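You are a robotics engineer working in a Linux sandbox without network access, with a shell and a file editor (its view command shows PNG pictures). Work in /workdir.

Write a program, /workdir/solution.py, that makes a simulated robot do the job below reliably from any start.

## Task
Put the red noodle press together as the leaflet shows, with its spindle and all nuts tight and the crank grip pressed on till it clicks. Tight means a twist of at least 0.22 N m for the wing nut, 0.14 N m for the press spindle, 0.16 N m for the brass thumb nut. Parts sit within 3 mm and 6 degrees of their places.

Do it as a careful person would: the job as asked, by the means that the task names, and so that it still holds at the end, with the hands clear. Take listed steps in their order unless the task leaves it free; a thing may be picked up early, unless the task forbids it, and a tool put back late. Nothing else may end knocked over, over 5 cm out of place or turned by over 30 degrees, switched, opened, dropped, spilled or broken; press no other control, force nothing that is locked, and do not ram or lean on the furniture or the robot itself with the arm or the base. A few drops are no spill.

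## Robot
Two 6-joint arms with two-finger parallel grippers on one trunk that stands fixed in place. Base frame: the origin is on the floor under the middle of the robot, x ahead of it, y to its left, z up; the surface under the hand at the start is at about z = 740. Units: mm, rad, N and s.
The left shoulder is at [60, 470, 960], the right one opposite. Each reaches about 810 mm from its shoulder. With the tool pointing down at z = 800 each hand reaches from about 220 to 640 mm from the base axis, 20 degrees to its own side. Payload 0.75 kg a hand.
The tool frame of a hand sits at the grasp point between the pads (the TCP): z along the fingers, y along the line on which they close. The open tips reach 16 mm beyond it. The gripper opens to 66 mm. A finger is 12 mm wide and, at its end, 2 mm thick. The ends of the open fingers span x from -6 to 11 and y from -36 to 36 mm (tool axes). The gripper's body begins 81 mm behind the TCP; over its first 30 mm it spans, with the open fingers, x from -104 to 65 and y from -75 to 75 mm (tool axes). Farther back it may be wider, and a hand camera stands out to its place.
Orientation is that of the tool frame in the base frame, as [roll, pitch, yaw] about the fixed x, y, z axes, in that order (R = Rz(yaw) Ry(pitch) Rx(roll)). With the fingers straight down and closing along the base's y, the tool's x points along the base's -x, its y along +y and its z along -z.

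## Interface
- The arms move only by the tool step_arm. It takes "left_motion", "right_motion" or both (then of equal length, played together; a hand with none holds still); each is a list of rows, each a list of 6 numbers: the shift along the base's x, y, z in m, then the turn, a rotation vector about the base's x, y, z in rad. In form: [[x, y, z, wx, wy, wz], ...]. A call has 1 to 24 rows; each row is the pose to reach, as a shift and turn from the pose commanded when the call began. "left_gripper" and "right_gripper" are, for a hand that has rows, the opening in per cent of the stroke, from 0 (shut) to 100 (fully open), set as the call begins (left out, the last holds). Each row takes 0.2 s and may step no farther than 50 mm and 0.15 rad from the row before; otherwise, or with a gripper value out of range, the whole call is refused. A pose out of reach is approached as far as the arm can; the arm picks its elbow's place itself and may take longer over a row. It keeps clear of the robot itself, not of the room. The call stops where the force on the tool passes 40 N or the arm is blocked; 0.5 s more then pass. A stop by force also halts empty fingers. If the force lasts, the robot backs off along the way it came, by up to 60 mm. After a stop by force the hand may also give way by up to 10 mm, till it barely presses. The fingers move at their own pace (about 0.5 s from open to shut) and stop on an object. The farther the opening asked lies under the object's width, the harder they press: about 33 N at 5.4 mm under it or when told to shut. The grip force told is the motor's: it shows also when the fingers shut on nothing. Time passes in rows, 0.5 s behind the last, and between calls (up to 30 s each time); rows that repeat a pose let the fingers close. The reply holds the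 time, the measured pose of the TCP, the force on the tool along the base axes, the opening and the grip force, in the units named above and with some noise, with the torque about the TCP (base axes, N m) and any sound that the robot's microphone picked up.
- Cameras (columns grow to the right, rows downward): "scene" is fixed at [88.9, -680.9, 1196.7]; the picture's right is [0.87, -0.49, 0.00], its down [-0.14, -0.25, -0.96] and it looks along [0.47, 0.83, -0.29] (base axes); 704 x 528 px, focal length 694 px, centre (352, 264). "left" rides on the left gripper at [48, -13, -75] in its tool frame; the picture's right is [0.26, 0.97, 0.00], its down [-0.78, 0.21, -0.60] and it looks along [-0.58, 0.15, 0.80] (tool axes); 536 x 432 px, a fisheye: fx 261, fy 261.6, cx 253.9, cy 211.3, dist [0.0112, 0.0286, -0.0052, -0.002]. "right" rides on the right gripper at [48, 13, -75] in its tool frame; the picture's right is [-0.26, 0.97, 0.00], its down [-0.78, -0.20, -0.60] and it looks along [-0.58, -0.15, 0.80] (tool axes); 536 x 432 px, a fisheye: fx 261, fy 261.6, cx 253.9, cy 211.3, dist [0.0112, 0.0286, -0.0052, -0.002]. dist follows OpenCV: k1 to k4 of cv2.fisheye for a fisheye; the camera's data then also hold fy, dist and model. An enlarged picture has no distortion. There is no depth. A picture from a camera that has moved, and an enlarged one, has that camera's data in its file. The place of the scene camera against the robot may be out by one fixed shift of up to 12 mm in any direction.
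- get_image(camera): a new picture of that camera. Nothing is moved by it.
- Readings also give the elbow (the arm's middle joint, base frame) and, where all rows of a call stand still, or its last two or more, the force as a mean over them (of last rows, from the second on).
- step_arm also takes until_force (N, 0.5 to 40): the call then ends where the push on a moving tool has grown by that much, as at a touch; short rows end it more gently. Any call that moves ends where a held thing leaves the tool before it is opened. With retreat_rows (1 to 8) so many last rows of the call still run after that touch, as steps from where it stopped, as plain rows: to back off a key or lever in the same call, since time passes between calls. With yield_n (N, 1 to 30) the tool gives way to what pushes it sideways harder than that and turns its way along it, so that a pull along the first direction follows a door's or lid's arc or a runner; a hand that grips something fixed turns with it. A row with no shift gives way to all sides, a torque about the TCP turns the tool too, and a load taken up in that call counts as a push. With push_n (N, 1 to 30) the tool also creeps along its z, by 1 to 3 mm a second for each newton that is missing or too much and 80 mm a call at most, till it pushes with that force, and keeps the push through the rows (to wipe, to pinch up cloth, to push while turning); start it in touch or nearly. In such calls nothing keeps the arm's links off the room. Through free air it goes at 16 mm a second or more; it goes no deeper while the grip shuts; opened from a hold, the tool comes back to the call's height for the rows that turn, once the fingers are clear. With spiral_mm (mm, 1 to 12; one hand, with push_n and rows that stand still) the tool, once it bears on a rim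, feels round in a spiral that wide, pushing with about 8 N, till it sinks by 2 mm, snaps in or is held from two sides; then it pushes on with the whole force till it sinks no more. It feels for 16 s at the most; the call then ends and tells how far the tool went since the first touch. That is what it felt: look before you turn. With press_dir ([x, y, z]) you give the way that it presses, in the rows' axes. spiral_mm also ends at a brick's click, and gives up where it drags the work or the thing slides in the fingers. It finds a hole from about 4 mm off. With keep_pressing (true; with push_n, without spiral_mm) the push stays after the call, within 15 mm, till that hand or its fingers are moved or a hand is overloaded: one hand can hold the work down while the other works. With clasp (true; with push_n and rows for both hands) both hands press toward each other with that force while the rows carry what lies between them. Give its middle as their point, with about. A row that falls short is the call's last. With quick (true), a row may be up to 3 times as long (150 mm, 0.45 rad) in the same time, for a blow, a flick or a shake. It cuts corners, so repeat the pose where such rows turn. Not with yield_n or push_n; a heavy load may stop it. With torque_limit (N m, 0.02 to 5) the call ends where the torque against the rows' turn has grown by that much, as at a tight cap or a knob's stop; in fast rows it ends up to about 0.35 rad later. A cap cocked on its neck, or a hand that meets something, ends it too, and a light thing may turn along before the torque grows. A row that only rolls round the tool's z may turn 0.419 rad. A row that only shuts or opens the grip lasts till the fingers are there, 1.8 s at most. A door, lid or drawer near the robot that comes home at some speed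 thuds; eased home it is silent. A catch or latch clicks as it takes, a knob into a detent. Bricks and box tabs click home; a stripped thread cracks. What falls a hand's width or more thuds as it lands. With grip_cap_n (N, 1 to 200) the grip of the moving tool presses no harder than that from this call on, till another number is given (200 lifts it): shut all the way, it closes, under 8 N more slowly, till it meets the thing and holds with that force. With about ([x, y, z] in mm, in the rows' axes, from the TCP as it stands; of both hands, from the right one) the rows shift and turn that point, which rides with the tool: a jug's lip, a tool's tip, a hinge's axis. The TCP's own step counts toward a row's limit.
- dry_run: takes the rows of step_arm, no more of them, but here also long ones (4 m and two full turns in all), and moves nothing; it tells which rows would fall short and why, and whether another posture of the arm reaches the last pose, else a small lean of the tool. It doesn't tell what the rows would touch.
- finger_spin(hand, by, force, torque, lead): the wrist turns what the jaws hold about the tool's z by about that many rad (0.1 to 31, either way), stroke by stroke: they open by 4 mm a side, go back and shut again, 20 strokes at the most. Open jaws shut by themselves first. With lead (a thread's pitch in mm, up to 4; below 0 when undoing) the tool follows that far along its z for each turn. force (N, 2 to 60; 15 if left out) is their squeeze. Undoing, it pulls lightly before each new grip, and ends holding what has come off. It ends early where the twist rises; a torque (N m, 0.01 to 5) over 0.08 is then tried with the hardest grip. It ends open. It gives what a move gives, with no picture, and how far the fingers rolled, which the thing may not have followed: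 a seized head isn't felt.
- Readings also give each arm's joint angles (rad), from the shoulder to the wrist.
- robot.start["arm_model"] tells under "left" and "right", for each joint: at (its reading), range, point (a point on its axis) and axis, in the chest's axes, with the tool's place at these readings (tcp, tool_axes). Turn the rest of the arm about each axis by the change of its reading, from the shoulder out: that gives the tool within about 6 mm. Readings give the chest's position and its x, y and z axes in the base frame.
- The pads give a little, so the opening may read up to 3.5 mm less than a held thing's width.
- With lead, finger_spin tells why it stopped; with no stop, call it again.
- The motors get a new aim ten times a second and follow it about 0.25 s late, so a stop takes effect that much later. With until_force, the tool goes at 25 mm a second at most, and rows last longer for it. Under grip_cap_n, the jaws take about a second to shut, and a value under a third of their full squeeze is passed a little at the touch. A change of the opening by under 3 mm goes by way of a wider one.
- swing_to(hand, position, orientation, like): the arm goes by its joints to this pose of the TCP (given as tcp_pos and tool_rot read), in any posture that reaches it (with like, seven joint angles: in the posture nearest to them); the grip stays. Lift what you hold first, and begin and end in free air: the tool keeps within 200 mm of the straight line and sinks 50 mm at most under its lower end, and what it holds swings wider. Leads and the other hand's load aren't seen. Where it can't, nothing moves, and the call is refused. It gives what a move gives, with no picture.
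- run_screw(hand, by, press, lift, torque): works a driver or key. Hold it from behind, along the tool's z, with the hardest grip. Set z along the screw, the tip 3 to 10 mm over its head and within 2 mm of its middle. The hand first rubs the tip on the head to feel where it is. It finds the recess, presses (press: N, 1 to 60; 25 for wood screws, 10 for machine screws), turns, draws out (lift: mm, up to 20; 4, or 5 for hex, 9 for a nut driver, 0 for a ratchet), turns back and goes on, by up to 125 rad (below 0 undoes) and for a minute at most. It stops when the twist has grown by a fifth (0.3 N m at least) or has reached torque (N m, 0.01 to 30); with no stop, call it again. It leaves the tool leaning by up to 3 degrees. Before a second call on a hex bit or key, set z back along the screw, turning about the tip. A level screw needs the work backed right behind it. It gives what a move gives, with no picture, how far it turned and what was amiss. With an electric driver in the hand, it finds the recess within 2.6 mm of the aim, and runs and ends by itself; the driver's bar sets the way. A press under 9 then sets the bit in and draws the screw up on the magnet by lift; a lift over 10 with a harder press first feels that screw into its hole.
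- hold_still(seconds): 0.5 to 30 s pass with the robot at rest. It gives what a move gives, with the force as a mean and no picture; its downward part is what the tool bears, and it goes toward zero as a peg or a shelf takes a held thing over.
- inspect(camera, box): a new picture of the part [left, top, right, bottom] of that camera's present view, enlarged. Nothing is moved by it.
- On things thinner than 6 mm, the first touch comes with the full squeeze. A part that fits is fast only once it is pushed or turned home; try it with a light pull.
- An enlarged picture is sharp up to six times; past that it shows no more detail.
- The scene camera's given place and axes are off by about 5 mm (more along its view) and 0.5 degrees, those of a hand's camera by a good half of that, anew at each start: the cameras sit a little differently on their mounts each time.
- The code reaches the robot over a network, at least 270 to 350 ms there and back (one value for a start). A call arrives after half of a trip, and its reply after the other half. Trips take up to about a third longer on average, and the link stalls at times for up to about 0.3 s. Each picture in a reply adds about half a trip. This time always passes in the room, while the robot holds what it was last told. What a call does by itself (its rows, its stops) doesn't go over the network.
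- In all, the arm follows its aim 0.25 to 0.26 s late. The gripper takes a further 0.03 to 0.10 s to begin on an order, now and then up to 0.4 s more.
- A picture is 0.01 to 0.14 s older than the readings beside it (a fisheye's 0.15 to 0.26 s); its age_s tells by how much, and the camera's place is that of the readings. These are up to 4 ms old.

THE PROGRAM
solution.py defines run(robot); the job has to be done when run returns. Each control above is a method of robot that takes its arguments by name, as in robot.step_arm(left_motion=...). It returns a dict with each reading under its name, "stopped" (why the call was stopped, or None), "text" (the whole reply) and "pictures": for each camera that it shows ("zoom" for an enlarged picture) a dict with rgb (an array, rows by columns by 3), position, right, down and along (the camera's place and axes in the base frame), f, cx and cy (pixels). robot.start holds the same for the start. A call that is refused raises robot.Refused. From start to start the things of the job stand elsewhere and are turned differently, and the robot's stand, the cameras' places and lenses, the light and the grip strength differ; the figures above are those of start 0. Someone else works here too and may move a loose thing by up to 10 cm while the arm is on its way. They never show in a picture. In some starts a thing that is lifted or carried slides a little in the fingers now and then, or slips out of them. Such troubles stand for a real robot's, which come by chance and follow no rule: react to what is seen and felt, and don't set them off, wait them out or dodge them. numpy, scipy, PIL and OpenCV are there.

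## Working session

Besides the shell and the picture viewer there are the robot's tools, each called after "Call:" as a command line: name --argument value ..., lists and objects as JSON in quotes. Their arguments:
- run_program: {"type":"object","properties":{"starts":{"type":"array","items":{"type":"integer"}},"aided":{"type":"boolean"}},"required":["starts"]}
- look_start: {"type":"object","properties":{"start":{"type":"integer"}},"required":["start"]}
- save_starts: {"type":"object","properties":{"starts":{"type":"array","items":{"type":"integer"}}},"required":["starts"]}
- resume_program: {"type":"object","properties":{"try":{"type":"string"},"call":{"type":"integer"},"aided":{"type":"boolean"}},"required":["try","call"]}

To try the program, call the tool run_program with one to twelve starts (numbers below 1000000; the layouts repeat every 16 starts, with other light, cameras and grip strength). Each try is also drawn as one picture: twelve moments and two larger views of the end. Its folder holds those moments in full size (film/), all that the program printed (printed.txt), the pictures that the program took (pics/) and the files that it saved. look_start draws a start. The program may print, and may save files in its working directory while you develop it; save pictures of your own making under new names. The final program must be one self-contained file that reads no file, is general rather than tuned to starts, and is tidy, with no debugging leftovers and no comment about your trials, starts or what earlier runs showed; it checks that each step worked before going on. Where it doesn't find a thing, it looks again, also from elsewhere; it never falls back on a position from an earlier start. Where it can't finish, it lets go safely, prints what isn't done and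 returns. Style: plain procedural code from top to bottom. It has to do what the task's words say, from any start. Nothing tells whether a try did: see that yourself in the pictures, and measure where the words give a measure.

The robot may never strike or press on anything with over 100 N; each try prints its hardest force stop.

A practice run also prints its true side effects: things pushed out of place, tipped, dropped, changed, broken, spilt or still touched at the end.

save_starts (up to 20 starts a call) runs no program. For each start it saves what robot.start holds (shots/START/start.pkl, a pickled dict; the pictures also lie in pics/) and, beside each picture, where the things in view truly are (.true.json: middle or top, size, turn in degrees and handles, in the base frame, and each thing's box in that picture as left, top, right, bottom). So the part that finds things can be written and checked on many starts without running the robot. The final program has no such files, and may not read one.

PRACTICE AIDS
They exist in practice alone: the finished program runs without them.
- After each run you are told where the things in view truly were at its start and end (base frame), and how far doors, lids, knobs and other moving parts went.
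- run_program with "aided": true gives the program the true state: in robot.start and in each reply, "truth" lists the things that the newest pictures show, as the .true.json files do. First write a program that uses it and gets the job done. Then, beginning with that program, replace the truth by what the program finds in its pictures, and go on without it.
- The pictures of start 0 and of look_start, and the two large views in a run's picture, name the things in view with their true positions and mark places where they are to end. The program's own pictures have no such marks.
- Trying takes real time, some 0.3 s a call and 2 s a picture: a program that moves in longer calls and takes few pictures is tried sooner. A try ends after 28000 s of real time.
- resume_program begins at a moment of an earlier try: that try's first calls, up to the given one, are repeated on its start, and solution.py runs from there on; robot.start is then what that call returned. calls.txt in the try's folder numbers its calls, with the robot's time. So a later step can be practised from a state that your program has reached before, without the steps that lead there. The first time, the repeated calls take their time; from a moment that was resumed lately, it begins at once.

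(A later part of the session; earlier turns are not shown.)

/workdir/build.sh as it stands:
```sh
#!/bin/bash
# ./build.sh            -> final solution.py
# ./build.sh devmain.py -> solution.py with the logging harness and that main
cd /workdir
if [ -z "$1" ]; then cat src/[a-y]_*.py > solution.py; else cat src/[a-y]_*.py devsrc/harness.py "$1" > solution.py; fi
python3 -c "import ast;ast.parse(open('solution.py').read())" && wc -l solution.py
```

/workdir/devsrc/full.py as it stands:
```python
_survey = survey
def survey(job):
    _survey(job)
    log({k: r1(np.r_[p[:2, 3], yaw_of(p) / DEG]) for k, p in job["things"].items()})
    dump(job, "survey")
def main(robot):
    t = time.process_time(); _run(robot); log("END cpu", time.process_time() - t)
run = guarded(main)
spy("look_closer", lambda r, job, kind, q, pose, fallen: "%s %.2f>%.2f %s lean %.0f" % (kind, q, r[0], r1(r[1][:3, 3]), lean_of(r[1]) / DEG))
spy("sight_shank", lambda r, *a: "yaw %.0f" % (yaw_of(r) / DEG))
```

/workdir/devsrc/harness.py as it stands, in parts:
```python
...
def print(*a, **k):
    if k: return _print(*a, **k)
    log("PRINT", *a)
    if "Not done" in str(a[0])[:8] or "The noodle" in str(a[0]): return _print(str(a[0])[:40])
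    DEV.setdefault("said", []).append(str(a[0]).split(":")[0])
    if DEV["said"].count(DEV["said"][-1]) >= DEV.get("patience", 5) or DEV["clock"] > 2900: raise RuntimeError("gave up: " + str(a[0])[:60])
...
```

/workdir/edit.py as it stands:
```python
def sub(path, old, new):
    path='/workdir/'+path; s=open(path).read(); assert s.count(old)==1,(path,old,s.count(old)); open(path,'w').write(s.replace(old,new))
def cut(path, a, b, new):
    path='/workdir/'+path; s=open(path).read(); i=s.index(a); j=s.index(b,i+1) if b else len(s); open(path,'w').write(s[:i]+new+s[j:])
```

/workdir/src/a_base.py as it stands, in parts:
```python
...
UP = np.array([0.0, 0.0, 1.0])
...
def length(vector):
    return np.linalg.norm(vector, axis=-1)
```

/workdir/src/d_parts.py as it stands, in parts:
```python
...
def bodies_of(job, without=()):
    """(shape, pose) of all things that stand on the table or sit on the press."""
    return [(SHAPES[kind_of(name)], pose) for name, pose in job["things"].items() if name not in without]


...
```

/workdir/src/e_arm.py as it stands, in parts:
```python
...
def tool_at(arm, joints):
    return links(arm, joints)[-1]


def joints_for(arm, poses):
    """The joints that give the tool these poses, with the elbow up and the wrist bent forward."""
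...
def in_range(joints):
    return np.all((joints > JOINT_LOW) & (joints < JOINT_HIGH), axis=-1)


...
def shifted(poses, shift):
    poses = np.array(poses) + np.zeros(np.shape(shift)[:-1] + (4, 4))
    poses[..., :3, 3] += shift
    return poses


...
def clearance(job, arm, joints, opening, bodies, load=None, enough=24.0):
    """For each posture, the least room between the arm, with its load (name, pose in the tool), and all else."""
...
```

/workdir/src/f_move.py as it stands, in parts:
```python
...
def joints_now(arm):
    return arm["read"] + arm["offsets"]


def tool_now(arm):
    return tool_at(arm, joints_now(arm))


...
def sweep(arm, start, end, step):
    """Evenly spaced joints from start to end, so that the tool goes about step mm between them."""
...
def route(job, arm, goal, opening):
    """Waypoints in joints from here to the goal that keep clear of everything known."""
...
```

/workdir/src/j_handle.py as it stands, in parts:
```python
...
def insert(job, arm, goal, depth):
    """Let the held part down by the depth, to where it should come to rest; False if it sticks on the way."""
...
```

```bash
cd /workdir; wc -l src/*; cat src/f_move.py; cat /tmp/t1.py /tmp/t2.py
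```

```text
    73 src/a_base.py
    75 src/b_shapes.py
   187 src/c_fit.py
   104 src/d_parts.py
   153 src/e_arm.py
   237 src/f_move.py
   126 src/g_look.py
   300 src/h_survey.py
   242 src/i_plan.py
   282 src/j_handle.py
   175 src/k_screw.py
    26 src/kin0.py
   192 src/l_rake.py
   167 src/m_job.py
  2339 total
# ---------------------------------------------------------------- moving
# An arm's true joints are its readings plus fixed offsets, which are found from pictures.
# Its soft motors are aimed past the goal by their sag and, in the way they turn, their friction.

FRICTION = np.array([0.0053, 0.011, 0.009, 0.0025, 0.003, 0.004])
SOFTNESS = np.array([0, 0.033, 0.035, 0.12, 0.07, 0.27]) / 1000
HAND_WEIGHT = 4.5


class Setback(Exception):
    """A step didn't work out; the text tells what was seen or felt."""


def sag(arm, joints, middle=(-12, 0, -125)):
    """How far the joints give under the hand's weight, or under as much at another point of the tool."""
    frames = links(arm, joints)
    weight = frames[-1][..., :3, :] @ (*middle, 1)
    return SOFTNESS * np.stack([(np.cross(weight - pose[..., :3, 3], -UP) * pose[..., :3, axis]).sum(-1)
                                for pose, axis in zip(frames, JOINT_AXES)], -1)


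def take_readings(job, reply):
    for hand, arm in job["arms"].items():
        read = np.array(reply[hand + "_joint angles"])[[0, 1, 3, 4, 5, 6]] * arm["signs"]
        pose = frame(reply[hand + "_tcp_pos"], Rotation.from_euler("xyz", reply[hand + "_tool_rot"]).as_rotvec())
        finer = joints_for(arm, pose)
        arm["read"] = finer if abs(finer - read).max() < 0.02 else read
        arm["opening"] = reply[hand + "_gripper_width"]
        arm["force"], arm["moment"] = np.array(reply[hand + "_force"]), np.array(reply[hand + "_moment"])
    job["heard"] += str(reply.get("heard", ""))
    return reply


def joints_now(arm):
    return arm["read"] + arm["offsets"]


def tool_now(arm):
    return tool_at(arm, joints_now(arm))


def forget_aim(arm):
    """After a stop the motors' aim is only roughly known; the next free move tells it better."""
    arm["aim"] = arm["read"] - sag(arm, arm["read"])
    arm["drag"], arm["drift"], arm["trust"] = np.zeros(6), np.zeros(6), 0.15


def short_rows(arm, start, end):
    """The joints from after start to end, in steps that the robot takes as one row each."""
    a, b = tool_at(arm, start), tool_at(arm, end)
    if length((b - a)[:3, 3]) < 48 and length(rotation_vector(b @ inverse(a))) < 0.147:
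        return [end]
    return short_rows(arm, start, (start + end) / 2) + short_rows(arm, (start + end) / 2, end)


def drive(job, arm, path, opening=None, wait=0, since=None, push=0.0):
    """Run through the true joints of the path, a row each, after wait rows for the fingers to move.

    In touch with something the arm lags behind, so since gives the goal of the move before,
    and push the force (N) with which the fingertips are to bear down, for each row or for all.
    """
    path, job["last arm"] = np.reshape(path, (-1, 6)), arm
    aims, before = [arm["aim"]] * wait, joints_now(arm) if since is None else since
    for joints, force in zip(path, np.broadcast_to(push, len(path))):
        arm["drag"] = np.clip(arm["drag"] + (joints - before) / 0.0016, -1, 1)
        give = sag(arm, joints) - sag(arm, joints, TIP) * force / HAND_WEIGHT
        aims.append(joints - arm["offsets"] - give + FRICTION * arm["drag"] - arm["drift"])
        before = joints
    if abs(np.diff([arm["aim"]] + aims, axis=0)).max(initial=0) > 2.5:
        raise Setback("the %s wrist can't turn that far" % arm["hand"])
    grip = {} if opening is None else {arm["hand"] + "_gripper": float(np.clip(100 * opening / STROKE, 0, 100))}
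    rows = [row for start, end in zip([arm["aim"]] + aims, aims) for row in short_rows(arm, start, end)]
    while rows:
        origin, batch, rows = tool_at(arm, arm["aim"]), rows[:24], rows[24:]
        motion = [np.r_[(pose - origin)[:3, 3] / 1000, rotation_vector(pose @ inverse(origin))].tolist()
                  for pose in tool_at(arm, np.array(batch))]
        reply = take_readings(job, job["robot"].step_arm(**{arm["hand"] + "_motion": motion}, **grip))
        arm["aim"] = batch[-1]
        if "as far as the arm can" in reply["text"]:
            reply["stopped"] = reply["stopped"] or "out of reach"
        if reply["stopped"]:
            forget_aim(arm)
            return reply
    if since is None and len(path):
        surprise = arm["read"] - sag(arm, arm["read"]) - arm["aim"] + FRICTION * arm["drag"] - arm["drift"]
        arm["drift"] += surprise - arm["trust"] * np.clip(surprise, -0.01, 0.01)
        arm["trust"] = min(arm["trust"] + 0.25, 0.65)
    return reply


def go(job, arm, path, opening=None, wait=0, since=None, push=0.0):
    """Drive a path on which nothing should stop the hand."""
    reply = drive(job, arm, path, opening, wait, since, push)
    if reply["stopped"]:
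        raise Setback("the %s hand was stopped: %s" % (arm["hand"], reply["stopped"]))
    if arm["load"] and opening is None and arm["opening"] < arm["width"] - 4:
        arm["width"] = arm["opening"]
        raise Setback("the %s has shifted in the fingers" % kind_of(arm["load"][0]))


def straight(arm, start, end, step=12.0):
    """The joints along the straight way between two poses of the tool, the start left out."""
    shift, turn = (end - start)[:3, 3], rotation_vector(end @ inverse(start))
    count = int(max(length(shift), 250 * length(turn)) / step) + 1
    return joints_for(arm, np.array([about(start[:3, 3], shift * k / count, turn * k / count) @ start
                                     for k in range(1, count + 1)]))


def along_path(path, scale, marks):
    """The joints at these marks of a scale that runs along the path."""
    return np.stack([np.interp(marks, scale, joint) for joint in path.T], 1)


def kept_level(arm, path):
    """The path with the tool tilted so that its load doesn't sway on the way, if the arm can do so."""
    poses = tool_at(arm, path)
    ups = (poses[:, :3, :3] @ np.linspace(poses[0, 2, :3], poses[-1, 2, :3], len(path))[..., None])[..., 0]
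    axes = np.cross(ups, UP)
    turns = axes * (np.arctan2(length(axes), ups[:, 2]) / (length(axes) + 1e-12))[:, None]
    poses[:, :3, :3] = Rotation.from_rotvec(turns).as_matrix() @ poses[:, :3, :3]
    level = joints_for(arm, poses)
    smooth = abs(np.diff(level, axis=0)).max() < 4 * abs(path[1] - path[0]).max()
    return level if smooth and in_range(level).all() and level[:, 2].min() > min(path[:, 2].min() - 0.01, 0.85) else path


def sweep(arm, start, end, step):
    """Evenly spaced joints from start to end, so that the tool goes about step mm between them."""
    path = np.linspace(start, end, 17)
    path = kept_level(arm, path) if arm["load"] else path
    poses = tool_at(arm, path)
    turns = Rotation.from_matrix(poses[1:, :3, :3] @ np.swapaxes(poses[:-1, :3, :3], 1, 2)).magnitude()
    legs = np.maximum.reduce([length(np.diff(poses[:, :3, 3], axis=0)), 310 * turns, 150 * abs(np.diff(path, axis=0)).max(1)])
    gone = np.r_[0, np.cumsum(legs)]
    return along_path(path, gone, np.linspace(0, gone[-1], int(gone[-1] / step) + 2)[1:])


def glide(job, arm, pose, step):
    go(job, arm, straight(arm, tool_now(arm), pose, step))


def settle(job, arm, pose, within, point=(0, 0, 8), tries=6):
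    """Go to the pose in free air and nudge till the given point of the tool is about that near."""
    for attempt in range(tries):
        glide(job, arm, pose, 8.0)
        miss = length((carry(tool_now(arm), point) - carry(pose, point)) * (1, 1, 0.6))
        if miss < within + 0.1 * attempt:
            break
        if miss > 5 and attempt > 1:
            raise Setback("the %s hand stays %.0f mm off its goal" % (arm["hand"], miss))


def clear_chain(job, arm, stops, opening, grades, tolls):
    """The shortest chain of clear legs from the first of the stops to the second, or None.

    Each leg tried is graded as ample, tight, narrow or barred, and pays that grade's toll; 0 rules it out.
    """
    bodies = bodies_of(job)
    room = clearance(job, arm, stops, opening, bodies, arm["load"])
    costs = length((stops[:, None] - stops) * (500, 450, 350, 120, 200, 100)) + 60
    costs[2:][room[2:] < min(7, room[:2].min())] = 0
    for leg, grade in grades.items():
        costs[leg] *= tolls[grade]
    for _ in range(250):
        way, previous = dijkstra(costs, indices=0, return_predecessors=True)
        if np.isinf(way[1]):
            break
        chain = [1]
        while chain[0]:
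            chain.insert(0, previous[chain[0]])
        legs = [leg for leg in zip(chain, chain[1:]) if leg not in grades]
        if not legs:
            return stops[chain]
        for a, b in legs:
            path = sweep(arm, stops[a], stops[b], 10)
            gone, along = 10 * np.arange(1, len(path) + 1), clearance(job, arm, path, opening, bodies, arm["load"])
            grades[a, b] = sum(np.any(along < np.minimum(np.minimum(room[a] + rise * gone, room[b] + rise * (gone[-1] - gone))
                                                         - 2.5, most)) for rise, most in ((0.1, 18), (0.025, 11), (0, 5)))
            costs[a, b] *= tolls[grades[a, b]]
    return None


def route(job, arm, goal, opening):
    """Waypoints in joints from here to the goal that keep clear of everything known."""
    stops = [joints_now(arm), goal]
    ends, poses = tool_at(arm, np.array(stops)), []
    for pose in ends:
        inward, back = (arm["shoulder"] - pose[:3, 3]) * (1, 1, 0), -pose[:3, 2] * (1, 1, 0)
        poses += [shifted(pose, shift) for shift in (
            40 * UP, 125 * UP, 80 * UP - 40 * pose[:3, 2], 30 * UP - 90 * pose[:3, 2], 120 * back, (-70, 0, 0), (-120, 0, 30),
            (-170, 0, 90), 160 * UP + 0.1 * inward, 280 * UP + 0.25 * inward, 60 * UP + 0.25 * inward)]
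    poses += [shifted(heading(0, 0.3), (x, y * arm["shoulder"][1], 1080)) for x in (220, 330) for y in (0.2, 0.7)]
    chance, grades = job["chance"], {}
    for spread, narrow in ((30, 0), (50, 0), (80, 1.8), (120, 1.8), (0, 1.6)):
        stops += [joints for joints in joints_for(arm, np.array(poses)) if in_range(joints)]
        chain = clear_chain(job, arm, np.array(stops), opening, grades, (1, 1.6, narrow, 0))
        if chain is not None:
            return chain
        poses = [about(pose[:3, 3], spread * chance.normal((-0.5, 0, 0.7), 0.8), spread * chance.normal(0, 0.003, 3)) @ pose
                 for pose in ends for _ in range(25)]
    raise Setback("there is no clear way for the hand")


def travel(job, arm, pose, opening=None):
    """Take the tool to the pose by a clear way, the slower the less room there is, with the other arm out of it."""
    if length((pose - rest_pose(arm))[:3, 3]) > 1:
        park(job, other_arm(job, arm))
    widest = max(arm["opening"], opening or 0)
    stops = route(job, arm, joints_for(arm, pose), widest)
    path = np.concatenate([stops[:1]] + [sweep(arm, a, b, 4.0) for a, b in zip(stops, stops[1:])])
    pace = np.clip(1.5 * clearance(job, arm, path, widest, bodies_of(job), arm["load"]), 12, 24 if arm["load"] else 36)
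    rows = np.cumsum(4.0 / pace) - 4.0 / pace[0]
    marks = np.r_[np.arange(1, rows[-1] - 0.6), np.maximum(rows[-1] - (0.3, 0.05, 0), 0)]
    go(job, arm, along_path(path, rows, marks), opening)


def park(job, arm):
    if length((tool_now(arm) - rest_pose(arm))[:3, 3]) > 40:
        travel(job, arm, rest_pose(arm))


def start_job(robot):
    job = {"robot": robot, "arms": {}, "things": {}, "fitted": [], "cleared": [], "misses": [], "touched": set(),
           "headroom": 180, "heard": "", "chance": np.random.default_rng(0)}
    for hand in HANDS:
        job["arms"][hand] = {
            "hand": hand, "signs": np.array([-1, 1, 1, -1, 1, -1]) if hand == "left" else np.ones(6),
            "shoulder": np.add(robot.start["arm_model"][hand]["point"][1], robot.start["chest position"]).round(),
            "offsets": np.zeros(6), "mount": np.eye(4), "sightings": [], "finger sightings": [], "load": None}
    take_readings(job, robot.start)
    for hand, arm in job["arms"].items():
        arm["lens"] = inverse(tool_at(arm, arm["read"])) @ prepare(robot.start["pictures"][hand])["pose"]
        arm["optics"] = {key: value for key, value in robot.start["pictures"][hand].items() if key != "rgb"}
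        forget_aim(arm)
        arm["trust"] = 0.65
    return job


exec(open('/workdir/dev.py').read())
run='runs/029_start127'
job=load_job(run,'spindle'); T=job['things']
move=plan_move(job,'wheel'); print(move['cost'],move['arm']['hand'],move['pinch'][:3],move['pose'][:3,3])
R={c:r for c,n,k,r in pickle.load(open(run+'/trace.pkl','rb'))['readings']}
take_readings(job,R[508]); arm=job['arms']['left']; arm['load']=('wheel',inverse(move['grip'])); del T['wheel']
q=joints_now(arm); print(q,in_range(q))
for label,sh in (('now',(0,0,0)),('up20',(0,0,20)),('up40',(0,0,40)),('back',(-30,0,0)),('back60',(-60,0,0)),('backup',(-60,0,40)),('in',(-20,17,10))):
    j=joints_for(arm,shifted(tool_now(arm),sh))
    print(label,in_range(j),j[2].round(2),{n:round(float(clearance(job,arm,j,25,[(SHAPES[kind_of(n)],p)],arm['load'])),1) for n,p in T.items() if clearance(job,arm,j,25,[(SHAPES[kind_of(n)],p)],arm['load'])<15})
goal=shifted(move['pose']@move['grip'],45*UP); print(clearance(job,arm,joints_for(arm,goal),25,bodies_of(job),arm['load']),joints_for(arm,goal))
for i in range(1):
    t=time.time()
    try: print(len(route(job,arm,joints_for(arm,goal),25)),time.time()-t)
    except Setback as e: print(e,time.time()-t)
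exec(open('/workdir/dev.py').read())
run='runs/029_start127'
job=load_job(run,'spindle'); T=job['things']
move=plan_move(job,'wheel')
R={c:r for c,n,k,r in pickle.load(open(run+'/trace.pkl','rb'))['readings']}
take_readings(job,R[508]); arm=job['arms']['left']; arm['load']=('wheel',inverse(move['grip'])); del T['wheel']
goal=joints_for(arm,shifted(move['pose']@move['grip'],45*UP))
pickle.dump((job,goal),open('/tmp/r127.pkl','wb'))
pose=tool_now(arm); B=bodies_of(job)
inward, back = (arm["shoulder"] - pose[:3, 3]) * (1, 1, 0), -pose[:3, 2] * (1, 1, 0)
for shift in (40 * UP, 125 * UP, 80 * UP - 40 * pose[:3, 2], 30 * UP - 90 * pose[:3, 2], 120 * back, (-70, 0, 0), (-120, 0, 30),(-170, 0, 90), 160 * UP + 0.1 * inward, 280 * UP + 0.25 * inward, 60 * UP + 0.25 * inward):
    j=joints_for(arm,shifted(pose,shift)); p=sweep(arm,joints_now(arm),j,10); p2=sweep(arm,j,goal,10)
    print(np.round(shift),j,in_range(j),'room %.0f'%clearance(job,arm,j,25,B,arm['load']),'leg %.0f'%clearance(job,arm,p,25,B,arm['load']).min(),'on %.0f'%clearance(job,arm,p2,25,B,arm['load']).min())
```

```bash
cd /workdir; cat src/e_arm.py
```

```text
# ---------------------------------------------------------------- the arm and the room it needs
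# Joints: waist, shoulder, elbow, forearm roll, wrist pitch, wrist roll.

UPPER_ARM, FOREARM, HAND = np.array([59.55, 0, 300]), 300.0, 199.74
JOINT_AXES = (2, 1, 1, 2, 1, 2)
JOINT_LOW = np.array([-2.6, -1.6, 0.5, -2.85, 0.25, -2.85])
JOINT_HIGH = np.array([2.6, 1.16, 2.9, 2.85, 2.05, 2.85])
STROKE = 66.0
DECK = (181.0, 837.0)  # front and top of the plate that the arms stand on
TIP = np.array([2.6, 0.0, 16.0])


def turning(axis, angles):
    """Poses turned by the angles about one of the coordinate axes."""
    poses = np.tile(np.eye(4), np.shape(angles) + (1, 1))
    a, b = (axis + 1) % 3, (axis + 2) % 3
    poses[..., a, a] = poses[..., b, b] = np.cos(angles)
    poses[..., b, a] = np.sin(angles)
    poses[..., a, b] = -poses[..., b, a]
    return poses


def links(arm, joints):
    """The frame behind each joint, and last that of the tool."""
    frames, pose = [], frame(arm["shoulder"])
    for index, reach in enumerate((0 * UP, UPPER_ARM, FOREARM * UP, 0 * UP, 0 * UP, HAND * UP)):
        frames.append(pose @ turning(JOINT_AXES[index], joints[..., index]))
        pose = frames[-1] @ frame(reach)
    return frames + [pose]


def tool_at(arm, joints):
    return links(arm, joints)[-1]


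def joints_for(arm, poses):
    """The joints that give the tool these poses, with the elbow up and the wrist bent forward."""
    wrist = poses[..., :3, 3] - HAND * poses[..., :3, 2] - arm["shoulder"]
    upper, kink = length(UPPER_ARM), np.arctan2(UPPER_ARM[0], UPPER_ARM[2])
    waist = np.arctan2(wrist[..., 1], wrist[..., 0])
    bend = np.arccos(np.clip((length(wrist) ** 2 - upper ** 2 - FOREARM ** 2) / (2 * upper * FOREARM), -1, 1))
    rise = (np.arctan2(length(wrist[..., :2]), wrist[..., 2])
            - np.arctan2(FOREARM * np.sin(bend), upper + FOREARM * np.cos(bend)))
    rest = turning(1, -rise - bend) @ turning(2, -waist) @ poses
    return np.stack([waist, rise - kink, bend + kink, np.arctan2(rest[..., 1, 2], rest[..., 0, 2]),
                     np.arccos(np.clip(rest[..., 2, 2], -1, 1)), np.arctan2(rest[..., 2, 1], -rest[..., 2, 0])], -1)


def in_range(joints):
    return np.all((joints > JOINT_LOW) & (joints < JOINT_HIGH), axis=-1)


def strain(joints):
    """A cost for postures in which the arm is nearly stretched or the wrist nearly straight."""
    return (3 * np.maximum(1.15 - joints[..., 2], 0) ** 2 + 3 * np.maximum(0.7 - joints[..., 4], 0) ** 2
            + 0.05 * joints[..., 3] ** 2 + 0.02 * joints[..., 5] ** 2)


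def heading(azimuth, tilt):
    """The tool's turn with its fingers tilted from straight down toward the azimuth, camera below."""
    return turning(2, azimuth) @ turning(1, np.pi - np.asarray(tilt))


def shifted(poses, shift):
    poses = np.array(poses) + np.zeros(np.shape(shift)[:-1] + (4, 4))
    poses[..., :3, 3] += shift
    return poses


def rest_pose(arm):
    return shifted(heading(0, 0.3), arm["shoulder"] + (220, 0, 130))


def other_arm(job, arm):
    return job["arms"][HANDS[1 - HANDS.index(arm["hand"])]]


def finger_corners(opening, z):
    """The corners of both fingers' sections at the given z of the tool."""
    wide = np.interp(z, (-81, -60, -52, 16), (22, 26, 27, 5.6))
    inner, outer = np.interp(z, (-81, 16), (7, 0)), np.interp(z, (-81, -48, 16), (26, 26, 2))
    return np.array([[(TIP[0] + x * wide, side * (opening / 2 + y), z) for x in (-1, 1) for y in (inner, outer)]
                     for side in (1, -1)])


def fingertips(opening):
    """The three edges of each fingertip that the hand's camera sees against the room."""
    edges = (((7.0, 0, 16.4), (-1.6, 0, 16.4)), ((-2.6, 0.1, 15.4), (-10.4, 2.2, -9.6)), ((8.0, 2, 15.4), (13.5, 12, -9.6)))
    return shape(*[line(*[(x, side * (opening / 2 + y), z) for x, y, z in edge]) for edge in edges for side in (1, -1)])


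def fingers(opening):
    """The fingers as a shape that hides things, drawn a little thicker than they are."""
    corners = np.concatenate([finger_corners(opening, z) for z in (-81, -52, 16)], 1)
    swell = 1.2 * np.array([(a, b, c) for a, b in SQUARE for c in (1, -1)])
    return shape({"solids": [solid((finger[:, None] + swell).reshape(-1, 3)) for finger in corners]})


def hand_balls(arm, opening):
    """Balls (x, y, z, radius) in the tool frame that cover the hand."""
    corners = np.stack([finger_corners(opening, z) for z in (16, 9, 2, -6, -14, -23, -32, -41, -50, -60, -70)])
    points = np.concatenate([corners.reshape(-1, 3), corners[:, :, 1::2].mean(2).reshape(-1, 3)])
    rail = [(x, y, -93, 13) for x in (-8, 13) for y in np.linspace(-66, 66, 9)]
    wrist = [(-8, 0, -120, 25), (8, 0, -120, 25), (0, 0, -145, 32), (0, 0, -172, 33), (0, 0, -200, 38), (-48, 0, -127, 20)]
    housing = [(x, y, z, 17) for x, z in ((-72, -130), (-90, -115), (-92, -128)) for y in (-10, 10)]
    camera = [(55, arm["lens"][1, 3], -80, 12), (38, arm["lens"][1, 3], -80, 7)]
    return np.r_[np.c_[points, np.zeros(len(points))], rail, wrist, housing, camera]


def distance_to(bodies, points, reach=90.0):
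    """Signed distance of the points from the nearest of the bodies, or the reach where none lies within it."""
    reach = reach + np.zeros(points.shape[:-1])
    nearest = reach.copy()
    for body, pose in bodies:
        middle, half = body["bounds"].mean(0), np.ptp(body["bounds"], axis=0) / 2
        beyond = abs(points - carry(pose, middle)) - abs(pose[:3, :3]) @ half
        near = np.maximum(np.maximum(beyond[..., 0], beyond[..., 1]), beyond[..., 2]) < reach
        if near.any():
            x, y, z, dx, dy, dz, radius = np.array(body["blocks"], np.float32).T[:, :, None]
            local = carry(inverse(pose), points[near]).astype(np.float32).T
            x, y, z = abs(local[0] - x) - dx, abs(local[1] - y) - dy, abs(local[2] - z) - dz
            aside = np.hypot(np.maximum(x, 0), np.maximum(y, 0)) + np.minimum(np.maximum(x, y), 0) - radius
            gaps = np.hypot(np.maximum(aside, 0), np.maximum(z, 0)) + np.minimum(np.maximum(aside, z), 0)
            nearest[near] = np.minimum(nearest[near], gaps.min(0))
    return nearest


def rim_of(kind, pose):
    return carry(pose, RIMS[kind])


def clearance(job, arm, joints, opening, bodies, load=None, enough=24.0):
    """For each posture, the least room between the arm, with its load (name, pose in the tool), and all else."""
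    frames = links(arm, joints)
    balls = hand_balls(arm, opening)
    if load:
        points = rim_of(kind_of(load[0]), load[1])
        balls = np.r_[balls, np.c_[points, np.zeros(len(points))]]
    centres = balls[:, :3] @ np.swapaxes(frames[-1][..., :3, :3], -1, -2) + frames[-1][..., None, :3, 3]
    share = np.array([[0.4], [0.55], [0.7], [0.85]])
    forearm = frames[2][..., None, :3, 3] * (1 - share) + frames[3][..., None, :3, 3] * share
    centres = np.concatenate([centres, forearm], -2)
    radii, tips = np.r_[balls[:, 3], [40] * 4], np.r_[balls[:, 2] > 0, [False] * 4]
    x, y, z = np.moveaxis(carry(inverse(job["things"]["stand"]), centres), -1, 0)
    table, leaflet, cupboard = z + 5.5 * tips, 175 + 0.45 * z - x, np.maximum.reduce([370 - y, z - 260, -60 - x])
    unseen = np.maximum(y + 360, z - 110)
    misread = np.minimum(tool_at(arm, joints - arm["offsets"]) - frames[-1], 0)[..., None, :3, 3]
    deck = ((centres + misread)[..., ::2] - DECK).max(-1)
    parked = length(centres - carry(rest_pose(other_arm(job, arm)), (-20, 0, -90))) - 125
    gaps = np.minimum.reduce([distance_to(bodies, centres, radii + enough), table, leaflet, cupboard, unseen, deck, parked])
    return (gaps + 2.5 * tips - radii).min(-1)
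```

```bash
cd /workdir; cat > /tmp/t3.py <<'EOF'
exec(open('/workdir/dev.py').read())
job,goal=pickle.load(open('/tmp/r127.pkl','rb'))
arm=job['arms']['left']; B=bodies_of(job)
print({n:p[:3,3].round() for n,p in job['things'].items()})
print('now',joints_now(arm).round(2),tool_now(arm)[:3,3].round(), tool_now(arm)[:3,2].round(2))
print('goal',goal.round(2),tool_at(arm,goal)[:3,3].round(),tool_at(arm,goal)[:3,2].round(2), clearance(job,arm,goal,25,B,arm['load']))
pose=tool_now(arm)
a=joints_for(arm,shifted(pose,(-170,0,90)))
g=tool_at(arm,goal)
inward, back = (arm["shoulder"] - g[:3, 3]) * (1, 1, 0), -g[:3, 2] * (1, 1, 0)
for shift in (40 * UP, 125 * UP, 80 * UP - 40 * g[:3, 2], 30 * UP - 90 * g[:3, 2], 120 * back, (-70, 0, 0), (-120, 0, 30),(-170, 0, 90), 160 * UP + 0.1 * inward, 280 * UP + 0.25 * inward, 60 * UP + 0.25 * inward):
    j=joints_for(arm,shifted(g,shift)); p=sweep(arm,a,j,10); p2=sweep(arm,j,goal,10)
    print(np.round(shift),j.round(2),in_range(j),'room %.0f'%clearance(job,arm,j,25,B,arm['load']),'leg %.0f'%clearance(job,arm,p,25,B,arm['load']).min(),'on %.0f'%clearance(job,arm,p2,25,B,arm['load']).min())
p=sweep(arm,joints_now(arm),a,10); print(clearance(job,arm,p,25,B,arm['load']).round(1), clearance(job,arm,joints_now(arm),25,B,arm['load']))
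EOF
python3 - < /tmp/t3.py; python3 - < /tmp/t2.py
```

```text
{'stand': array([511., 177., 740.]), 'thumb nut': array([411., 112., 740.]), 'block': array([450., -16., 740.]), 'crank grip': array([286., 166., 740.]), 'tub 0': array([ 330., -126.,  740.]), 'tub 1': array([ 520., -127.,  740.]), 'tub 2': array([ 426., -126.,  740.]), 'sieve': array([512., 176., 748.]), 'die': array([512., 176., 806.]), 'ring': array([512., 177., 822.]), 'barrel': array([512., 176., 829.]), 'piston': array([512., 176., 884.]), 'cross head': array([512., 177., 940.]), 'wing nut 1': array([511., 235., 956.]), 'wing nut 2': array([511., 119., 956.]), 'spindle': array([512., 177., 920.])}
now [-0.83  1.07  0.9   0.79  0.58  2.04] [584.  13. 799.] [ 0.71 -0.19 -0.68]
goal [-0.25  0.83  1.36 -0.19  1.77 -0.2 ] [401. 347. 809.] [-0.74 -0.   -0.67] 24.0
[ 0.  0. 40.] [-0.25  0.75  1.36 -0.19  1.84 -0.22] True room 24 leg -41 on 24
[  0.   0. 125.] [-0.25  0.62  1.3  -0.2   2.04 -0.26] True room 24 leg -24 on 22
[ 30.   0. 107.] [-0.23  0.75  1.13 -0.2   2.08 -0.26] False room 22 leg -25 on 17
[67.  0. 90.] [-0.22  0.93  0.84 -0.2   2.19 -0.26] False room 22 leg -42 on 16
[89.  0.  0.] [-0.21  1.19  0.62 -0.19  2.15 -0.24] False room 24 leg -36 on 24
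[-70   0   0] [-0.29  0.66  1.72 -0.21  1.58 -0.19] True room 24 leg -22 on 24
[-120    0   30] [-0.32  0.48  1.94 -0.24  1.53 -0.21] True room 24 leg -2 on 24
[-170    0   90] [-0.37  0.22  2.1  -0.27  1.61 -0.26] True room 24 leg 8 on 24
[-34.  12. 160.] [-0.24  0.46  1.45 -0.2   2.05 -0.25] True room 24 leg -32 on 24
[-85.  31. 280.] [-0.22  0.19  1.45 -0.23  2.32 -0.31] False room 24 leg -20 on 24
[-85.  31.  60.] [-0.22  0.47  1.82 -0.17  1.68 -0.17] True room 24 leg -20 on 24
[ 9.   8.9 11.1 15.1 18.8 22.4 21.9 23.9 24.  24.  24.  24.  24.  24.  24.  24.  24.  24.  24.  24. ] 11.156253814697266
[ 0.  0. 40.] [-0.83  1.    0.91  0.72  0.63  2.12] True room 11 leg 11 on -41
[  0.   0. 125.] [-0.83  0.89  0.82  0.59  0.78  2.3 ] True room -0 leg -2 on -40
[-28.   8. 107.] [-0.86  0.79  1.07  0.7   0.68  2.14] True room -5 leg -11 on -40
[-64.  17.  91.] [-0.9   0.71  1.29  0.85  0.61  1.93] True room 4 leg -11 on -50
[-85.  23.   0.] [-0.92  0.82  1.42  1.19  0.5   1.52] True room -5 leg -5 on -54
[-70   0   0] [-0.93  0.9   1.25  1.06  0.54  1.67] True room -1 leg -1 on -39
[-120    0   30] [-1.01  0.76  1.43  1.1   0.59  1.56] True room 15 leg 4 on -49
[-170    0   90] [-1.1   0.57  1.54  1.02  0.69  1.6 ] True room 24 leg 9 on -46
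[-52.  46. 160.] [-0.85  0.57  1.3   0.7   0.67  2.15] True room 5 leg -20 on -44
[-131.  114.  280.] [-0.88  0.13  1.56  0.61  0.83  2.26] True room 24 leg -16 on -39
[-131.  114.   60.] [-0.88  0.44  1.91  1.42  0.44  1.3 ] True room 0 leg -17 on -39
```

```bash
cd /workdir; cp src/f_move.py /tmp/f_move.bak; python3 - <<'EOF'
from edit import *
cut('src/f_move.py','def clear_chain(','def route(','''def clear_chain(job, arm, stops, opening, grades, tolls):
    """The shortest chain of clear legs from the first of the stops to the second, or None.

    Each leg tried is graded as ample, tight, narrow or barred, and pays that grade's toll; 0 rules it out.
    Legs that pass near a barred spot grow dearer, so that the search soon turns elsewhere.
    """
    bodies = bodies_of(job)
    room = clearance(job, arm, stops, opening, bodies, arm["load"])
    spans = (stops - stops[:, None]) * JOINT_REACH
    costs = length(spans) + 60
    costs[2:][room[2:] < min(7, room[:2].min())] = 0
    for leg, grade in grades.items():
        costs[leg] *= tolls[grade]
    for _ in range(150):
        way, previous = dijkstra(costs, indices=0, return_predecessors=True)
        if np.isinf(way[1]):
            break
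        chain = [1]
        while chain[0]:
            chain.insert(0, previous[chain[0]])
        legs = [leg for leg in zip(chain, chain[1:]) if leg not in grades]
        if not legs:
            return stops[chain]
        for a, b in legs:
            path = sweep(arm, stops[a], stops[b], 10)
            gone, along = 10 * np.arange(1, len(path) + 1), clearance(job, arm, path, opening, bodies, arm["load"])
            grades[a, b] = sum(np.any(along < np.minimum(np.minimum(room[a] + rise * gone, room[b] + rise * (gone[-1] - gone))
                                                         - 2.5, most)) for rise, most in ((0.1, 18), (0.025, 11), (0, 5)))
            costs[a, b] *= tolls[grades[a, b]]
            if along.min() < 0:
                spot = ((path[along.argmin()] - stops) * JOINT_REACH)[:, None]
                share = np.clip((spot * spans).sum(-1) / (length(spans) ** 2 + 1), 0, 1)
                costs *= 1 + 0.3 * np.exp(-(length(spot - share[..., None] * spans) / (40 - 2 * along.min())) ** 2)
    return None


''')
sub('src/f_move.py','HAND_WEIGHT = 4.5\n','HAND_WEIGHT = 4.5\nJOINT_REACH = np.array([500, 450, 350, 120, 200, 100])  # about how far the hand goes for a radian of each joint\n')
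EOF
cat dev.py | head -20; cat > /tmp/t4.py <<'EOF'
exec(open('/workdir/dev.py').read())
job,goal=pickle.load(open('/tmp/r127.pkl','rb'))
arm=job['arms']['left']; B=bodies_of(job)
cc=clear_chain
def clear_chain(job,arm,stops,opening,grades,tolls):
    t=time.time(); r=cc(job,arm,stops,opening,grades,tolls); print(len(stops),len(grades),np.bincount(list(grades.values())),r is not None,round(time.time()-t,1)); return r
for s in range(3):
    job['chance']=np.random.default_rng(s)
    try:
        ch=route(job,arm,goal,25); print(tool_at(arm,ch)[:,:3,3].round(), [clearance(job,arm,sweep(arm,a,b,10),25,B,arm['load']).min().round() for a,b in zip(ch,ch[1:])])
    except Setback as e: print(e)
EOF
./build.sh devsrc/full.py; timeout 280 python3 - < /tmp/t4.py
```

```text
import pickle,glob,json,sys,time
for f in sorted(glob.glob('/workdir/src/[a-y]_*.py')): exec(compile(open(f).read(),f,'exec'))
np.set_printoptions(suppress=True,linewidth=200,precision=2)
def draw(view,bodies,others=(),im=None,col=(0,255,0),scale=2,gamma=0.8):
    if im is None: im=cv2.resize((255*(view['rgb'][:,:,::-1]/255.)**gamma).astype(np.uint8),None,fx=scale,fy=scale,interpolation=cv2.INTER_CUBIC)
    if bodies:
        P,T=visible_edges(view,bodies,others,count=700)
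        for u in (project(view,P)+0.5)*scale-0.5: cv2.circle(im,tuple(int(round(a*4)) for a in u),3,col,-1,cv2.LINE_AA,2)
    return im
def sheet(ims,cols,path='/tmp/a.png',width=1600):
    h=max(i.shape[0] for i in ims); w=max(i.shape[1] for i in ims); W=np.zeros((h*((len(ims)+cols-1)//cols),w*cols,3),np.uint8)
    for k,i in enumerate(ims): W[k//cols*h:k//cols*h+i.shape[0],k%cols*w:k%cols*w+i.shape[1]]=i
    if W.shape[1]>width: W=cv2.resize(W,None,fx=width/W.shape[1],fy=width/W.shape[1],interpolation=cv2.INTER_AREA)
    cv2.imwrite(path,W)
def loadpic(p):
    c=json.load(open(p[:-4]+'.json')); c={k:(np.array(v) if isinstance(v,list) else v) for k,v in c.items()}; c['rgb']=cv2.imread(p)[:,:,::-1].copy(); return prepare(c)
def load_views(run):
    t=pickle.load(open(run+'/trace.pkl','rb')); files=[f for f in sorted(glob.glob(run+'/pics/*.png'),key=lambda f:int(f.split('/')[-1].split('_')[0])) if '/000_' not in f]
    vs=[v for v in t['views'] if v['call']>0 and not (abs(v['f']-694)<25 and 'hand' not in v and v['cx']==352)]
    assert len(vs)==len(files),(len(vs),len(files))
2461 solution.py
24 49 [11  1  6 31] False 1.9
72 94 [27  4 11 52] True 1.4
[[ 584.   13.  799.]
 [ 565.  -13.  841.]
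 [ 330.   94. 1080.]
 [ 367.  359.  969.]
 [ 401.  347.  809.]] [np.float64(12.0), np.float64(23.0), np.float64(24.0), np.float64(24.0)]
24 49 [11  1  6 31] False 2.3
70 81 [22  5  9 45] True 1.0
[[ 584.   13.  799.]
 [ 567.  -10.  817.]
 [ 330.   94. 1080.]
 [ 367.  359.  969.]
 [ 401.  347.  809.]] [np.float64(14.0), np.float64(23.0), np.float64(24.0), np.float64(24.0)]
24 49 [11  1  6 31] False 2.7
70 85 [23  5  6 51] True 1.2
[[ 584.   13.  799.]
 [ 572.   -9.  840.]
 [ 330.   94. 1080.]
 [ 367.  359.  969.]
 [ 401.  347.  809.]] [np.float64(14.0), np.float64(18.0), np.float64(24.0), np.float64(24.0)]
```

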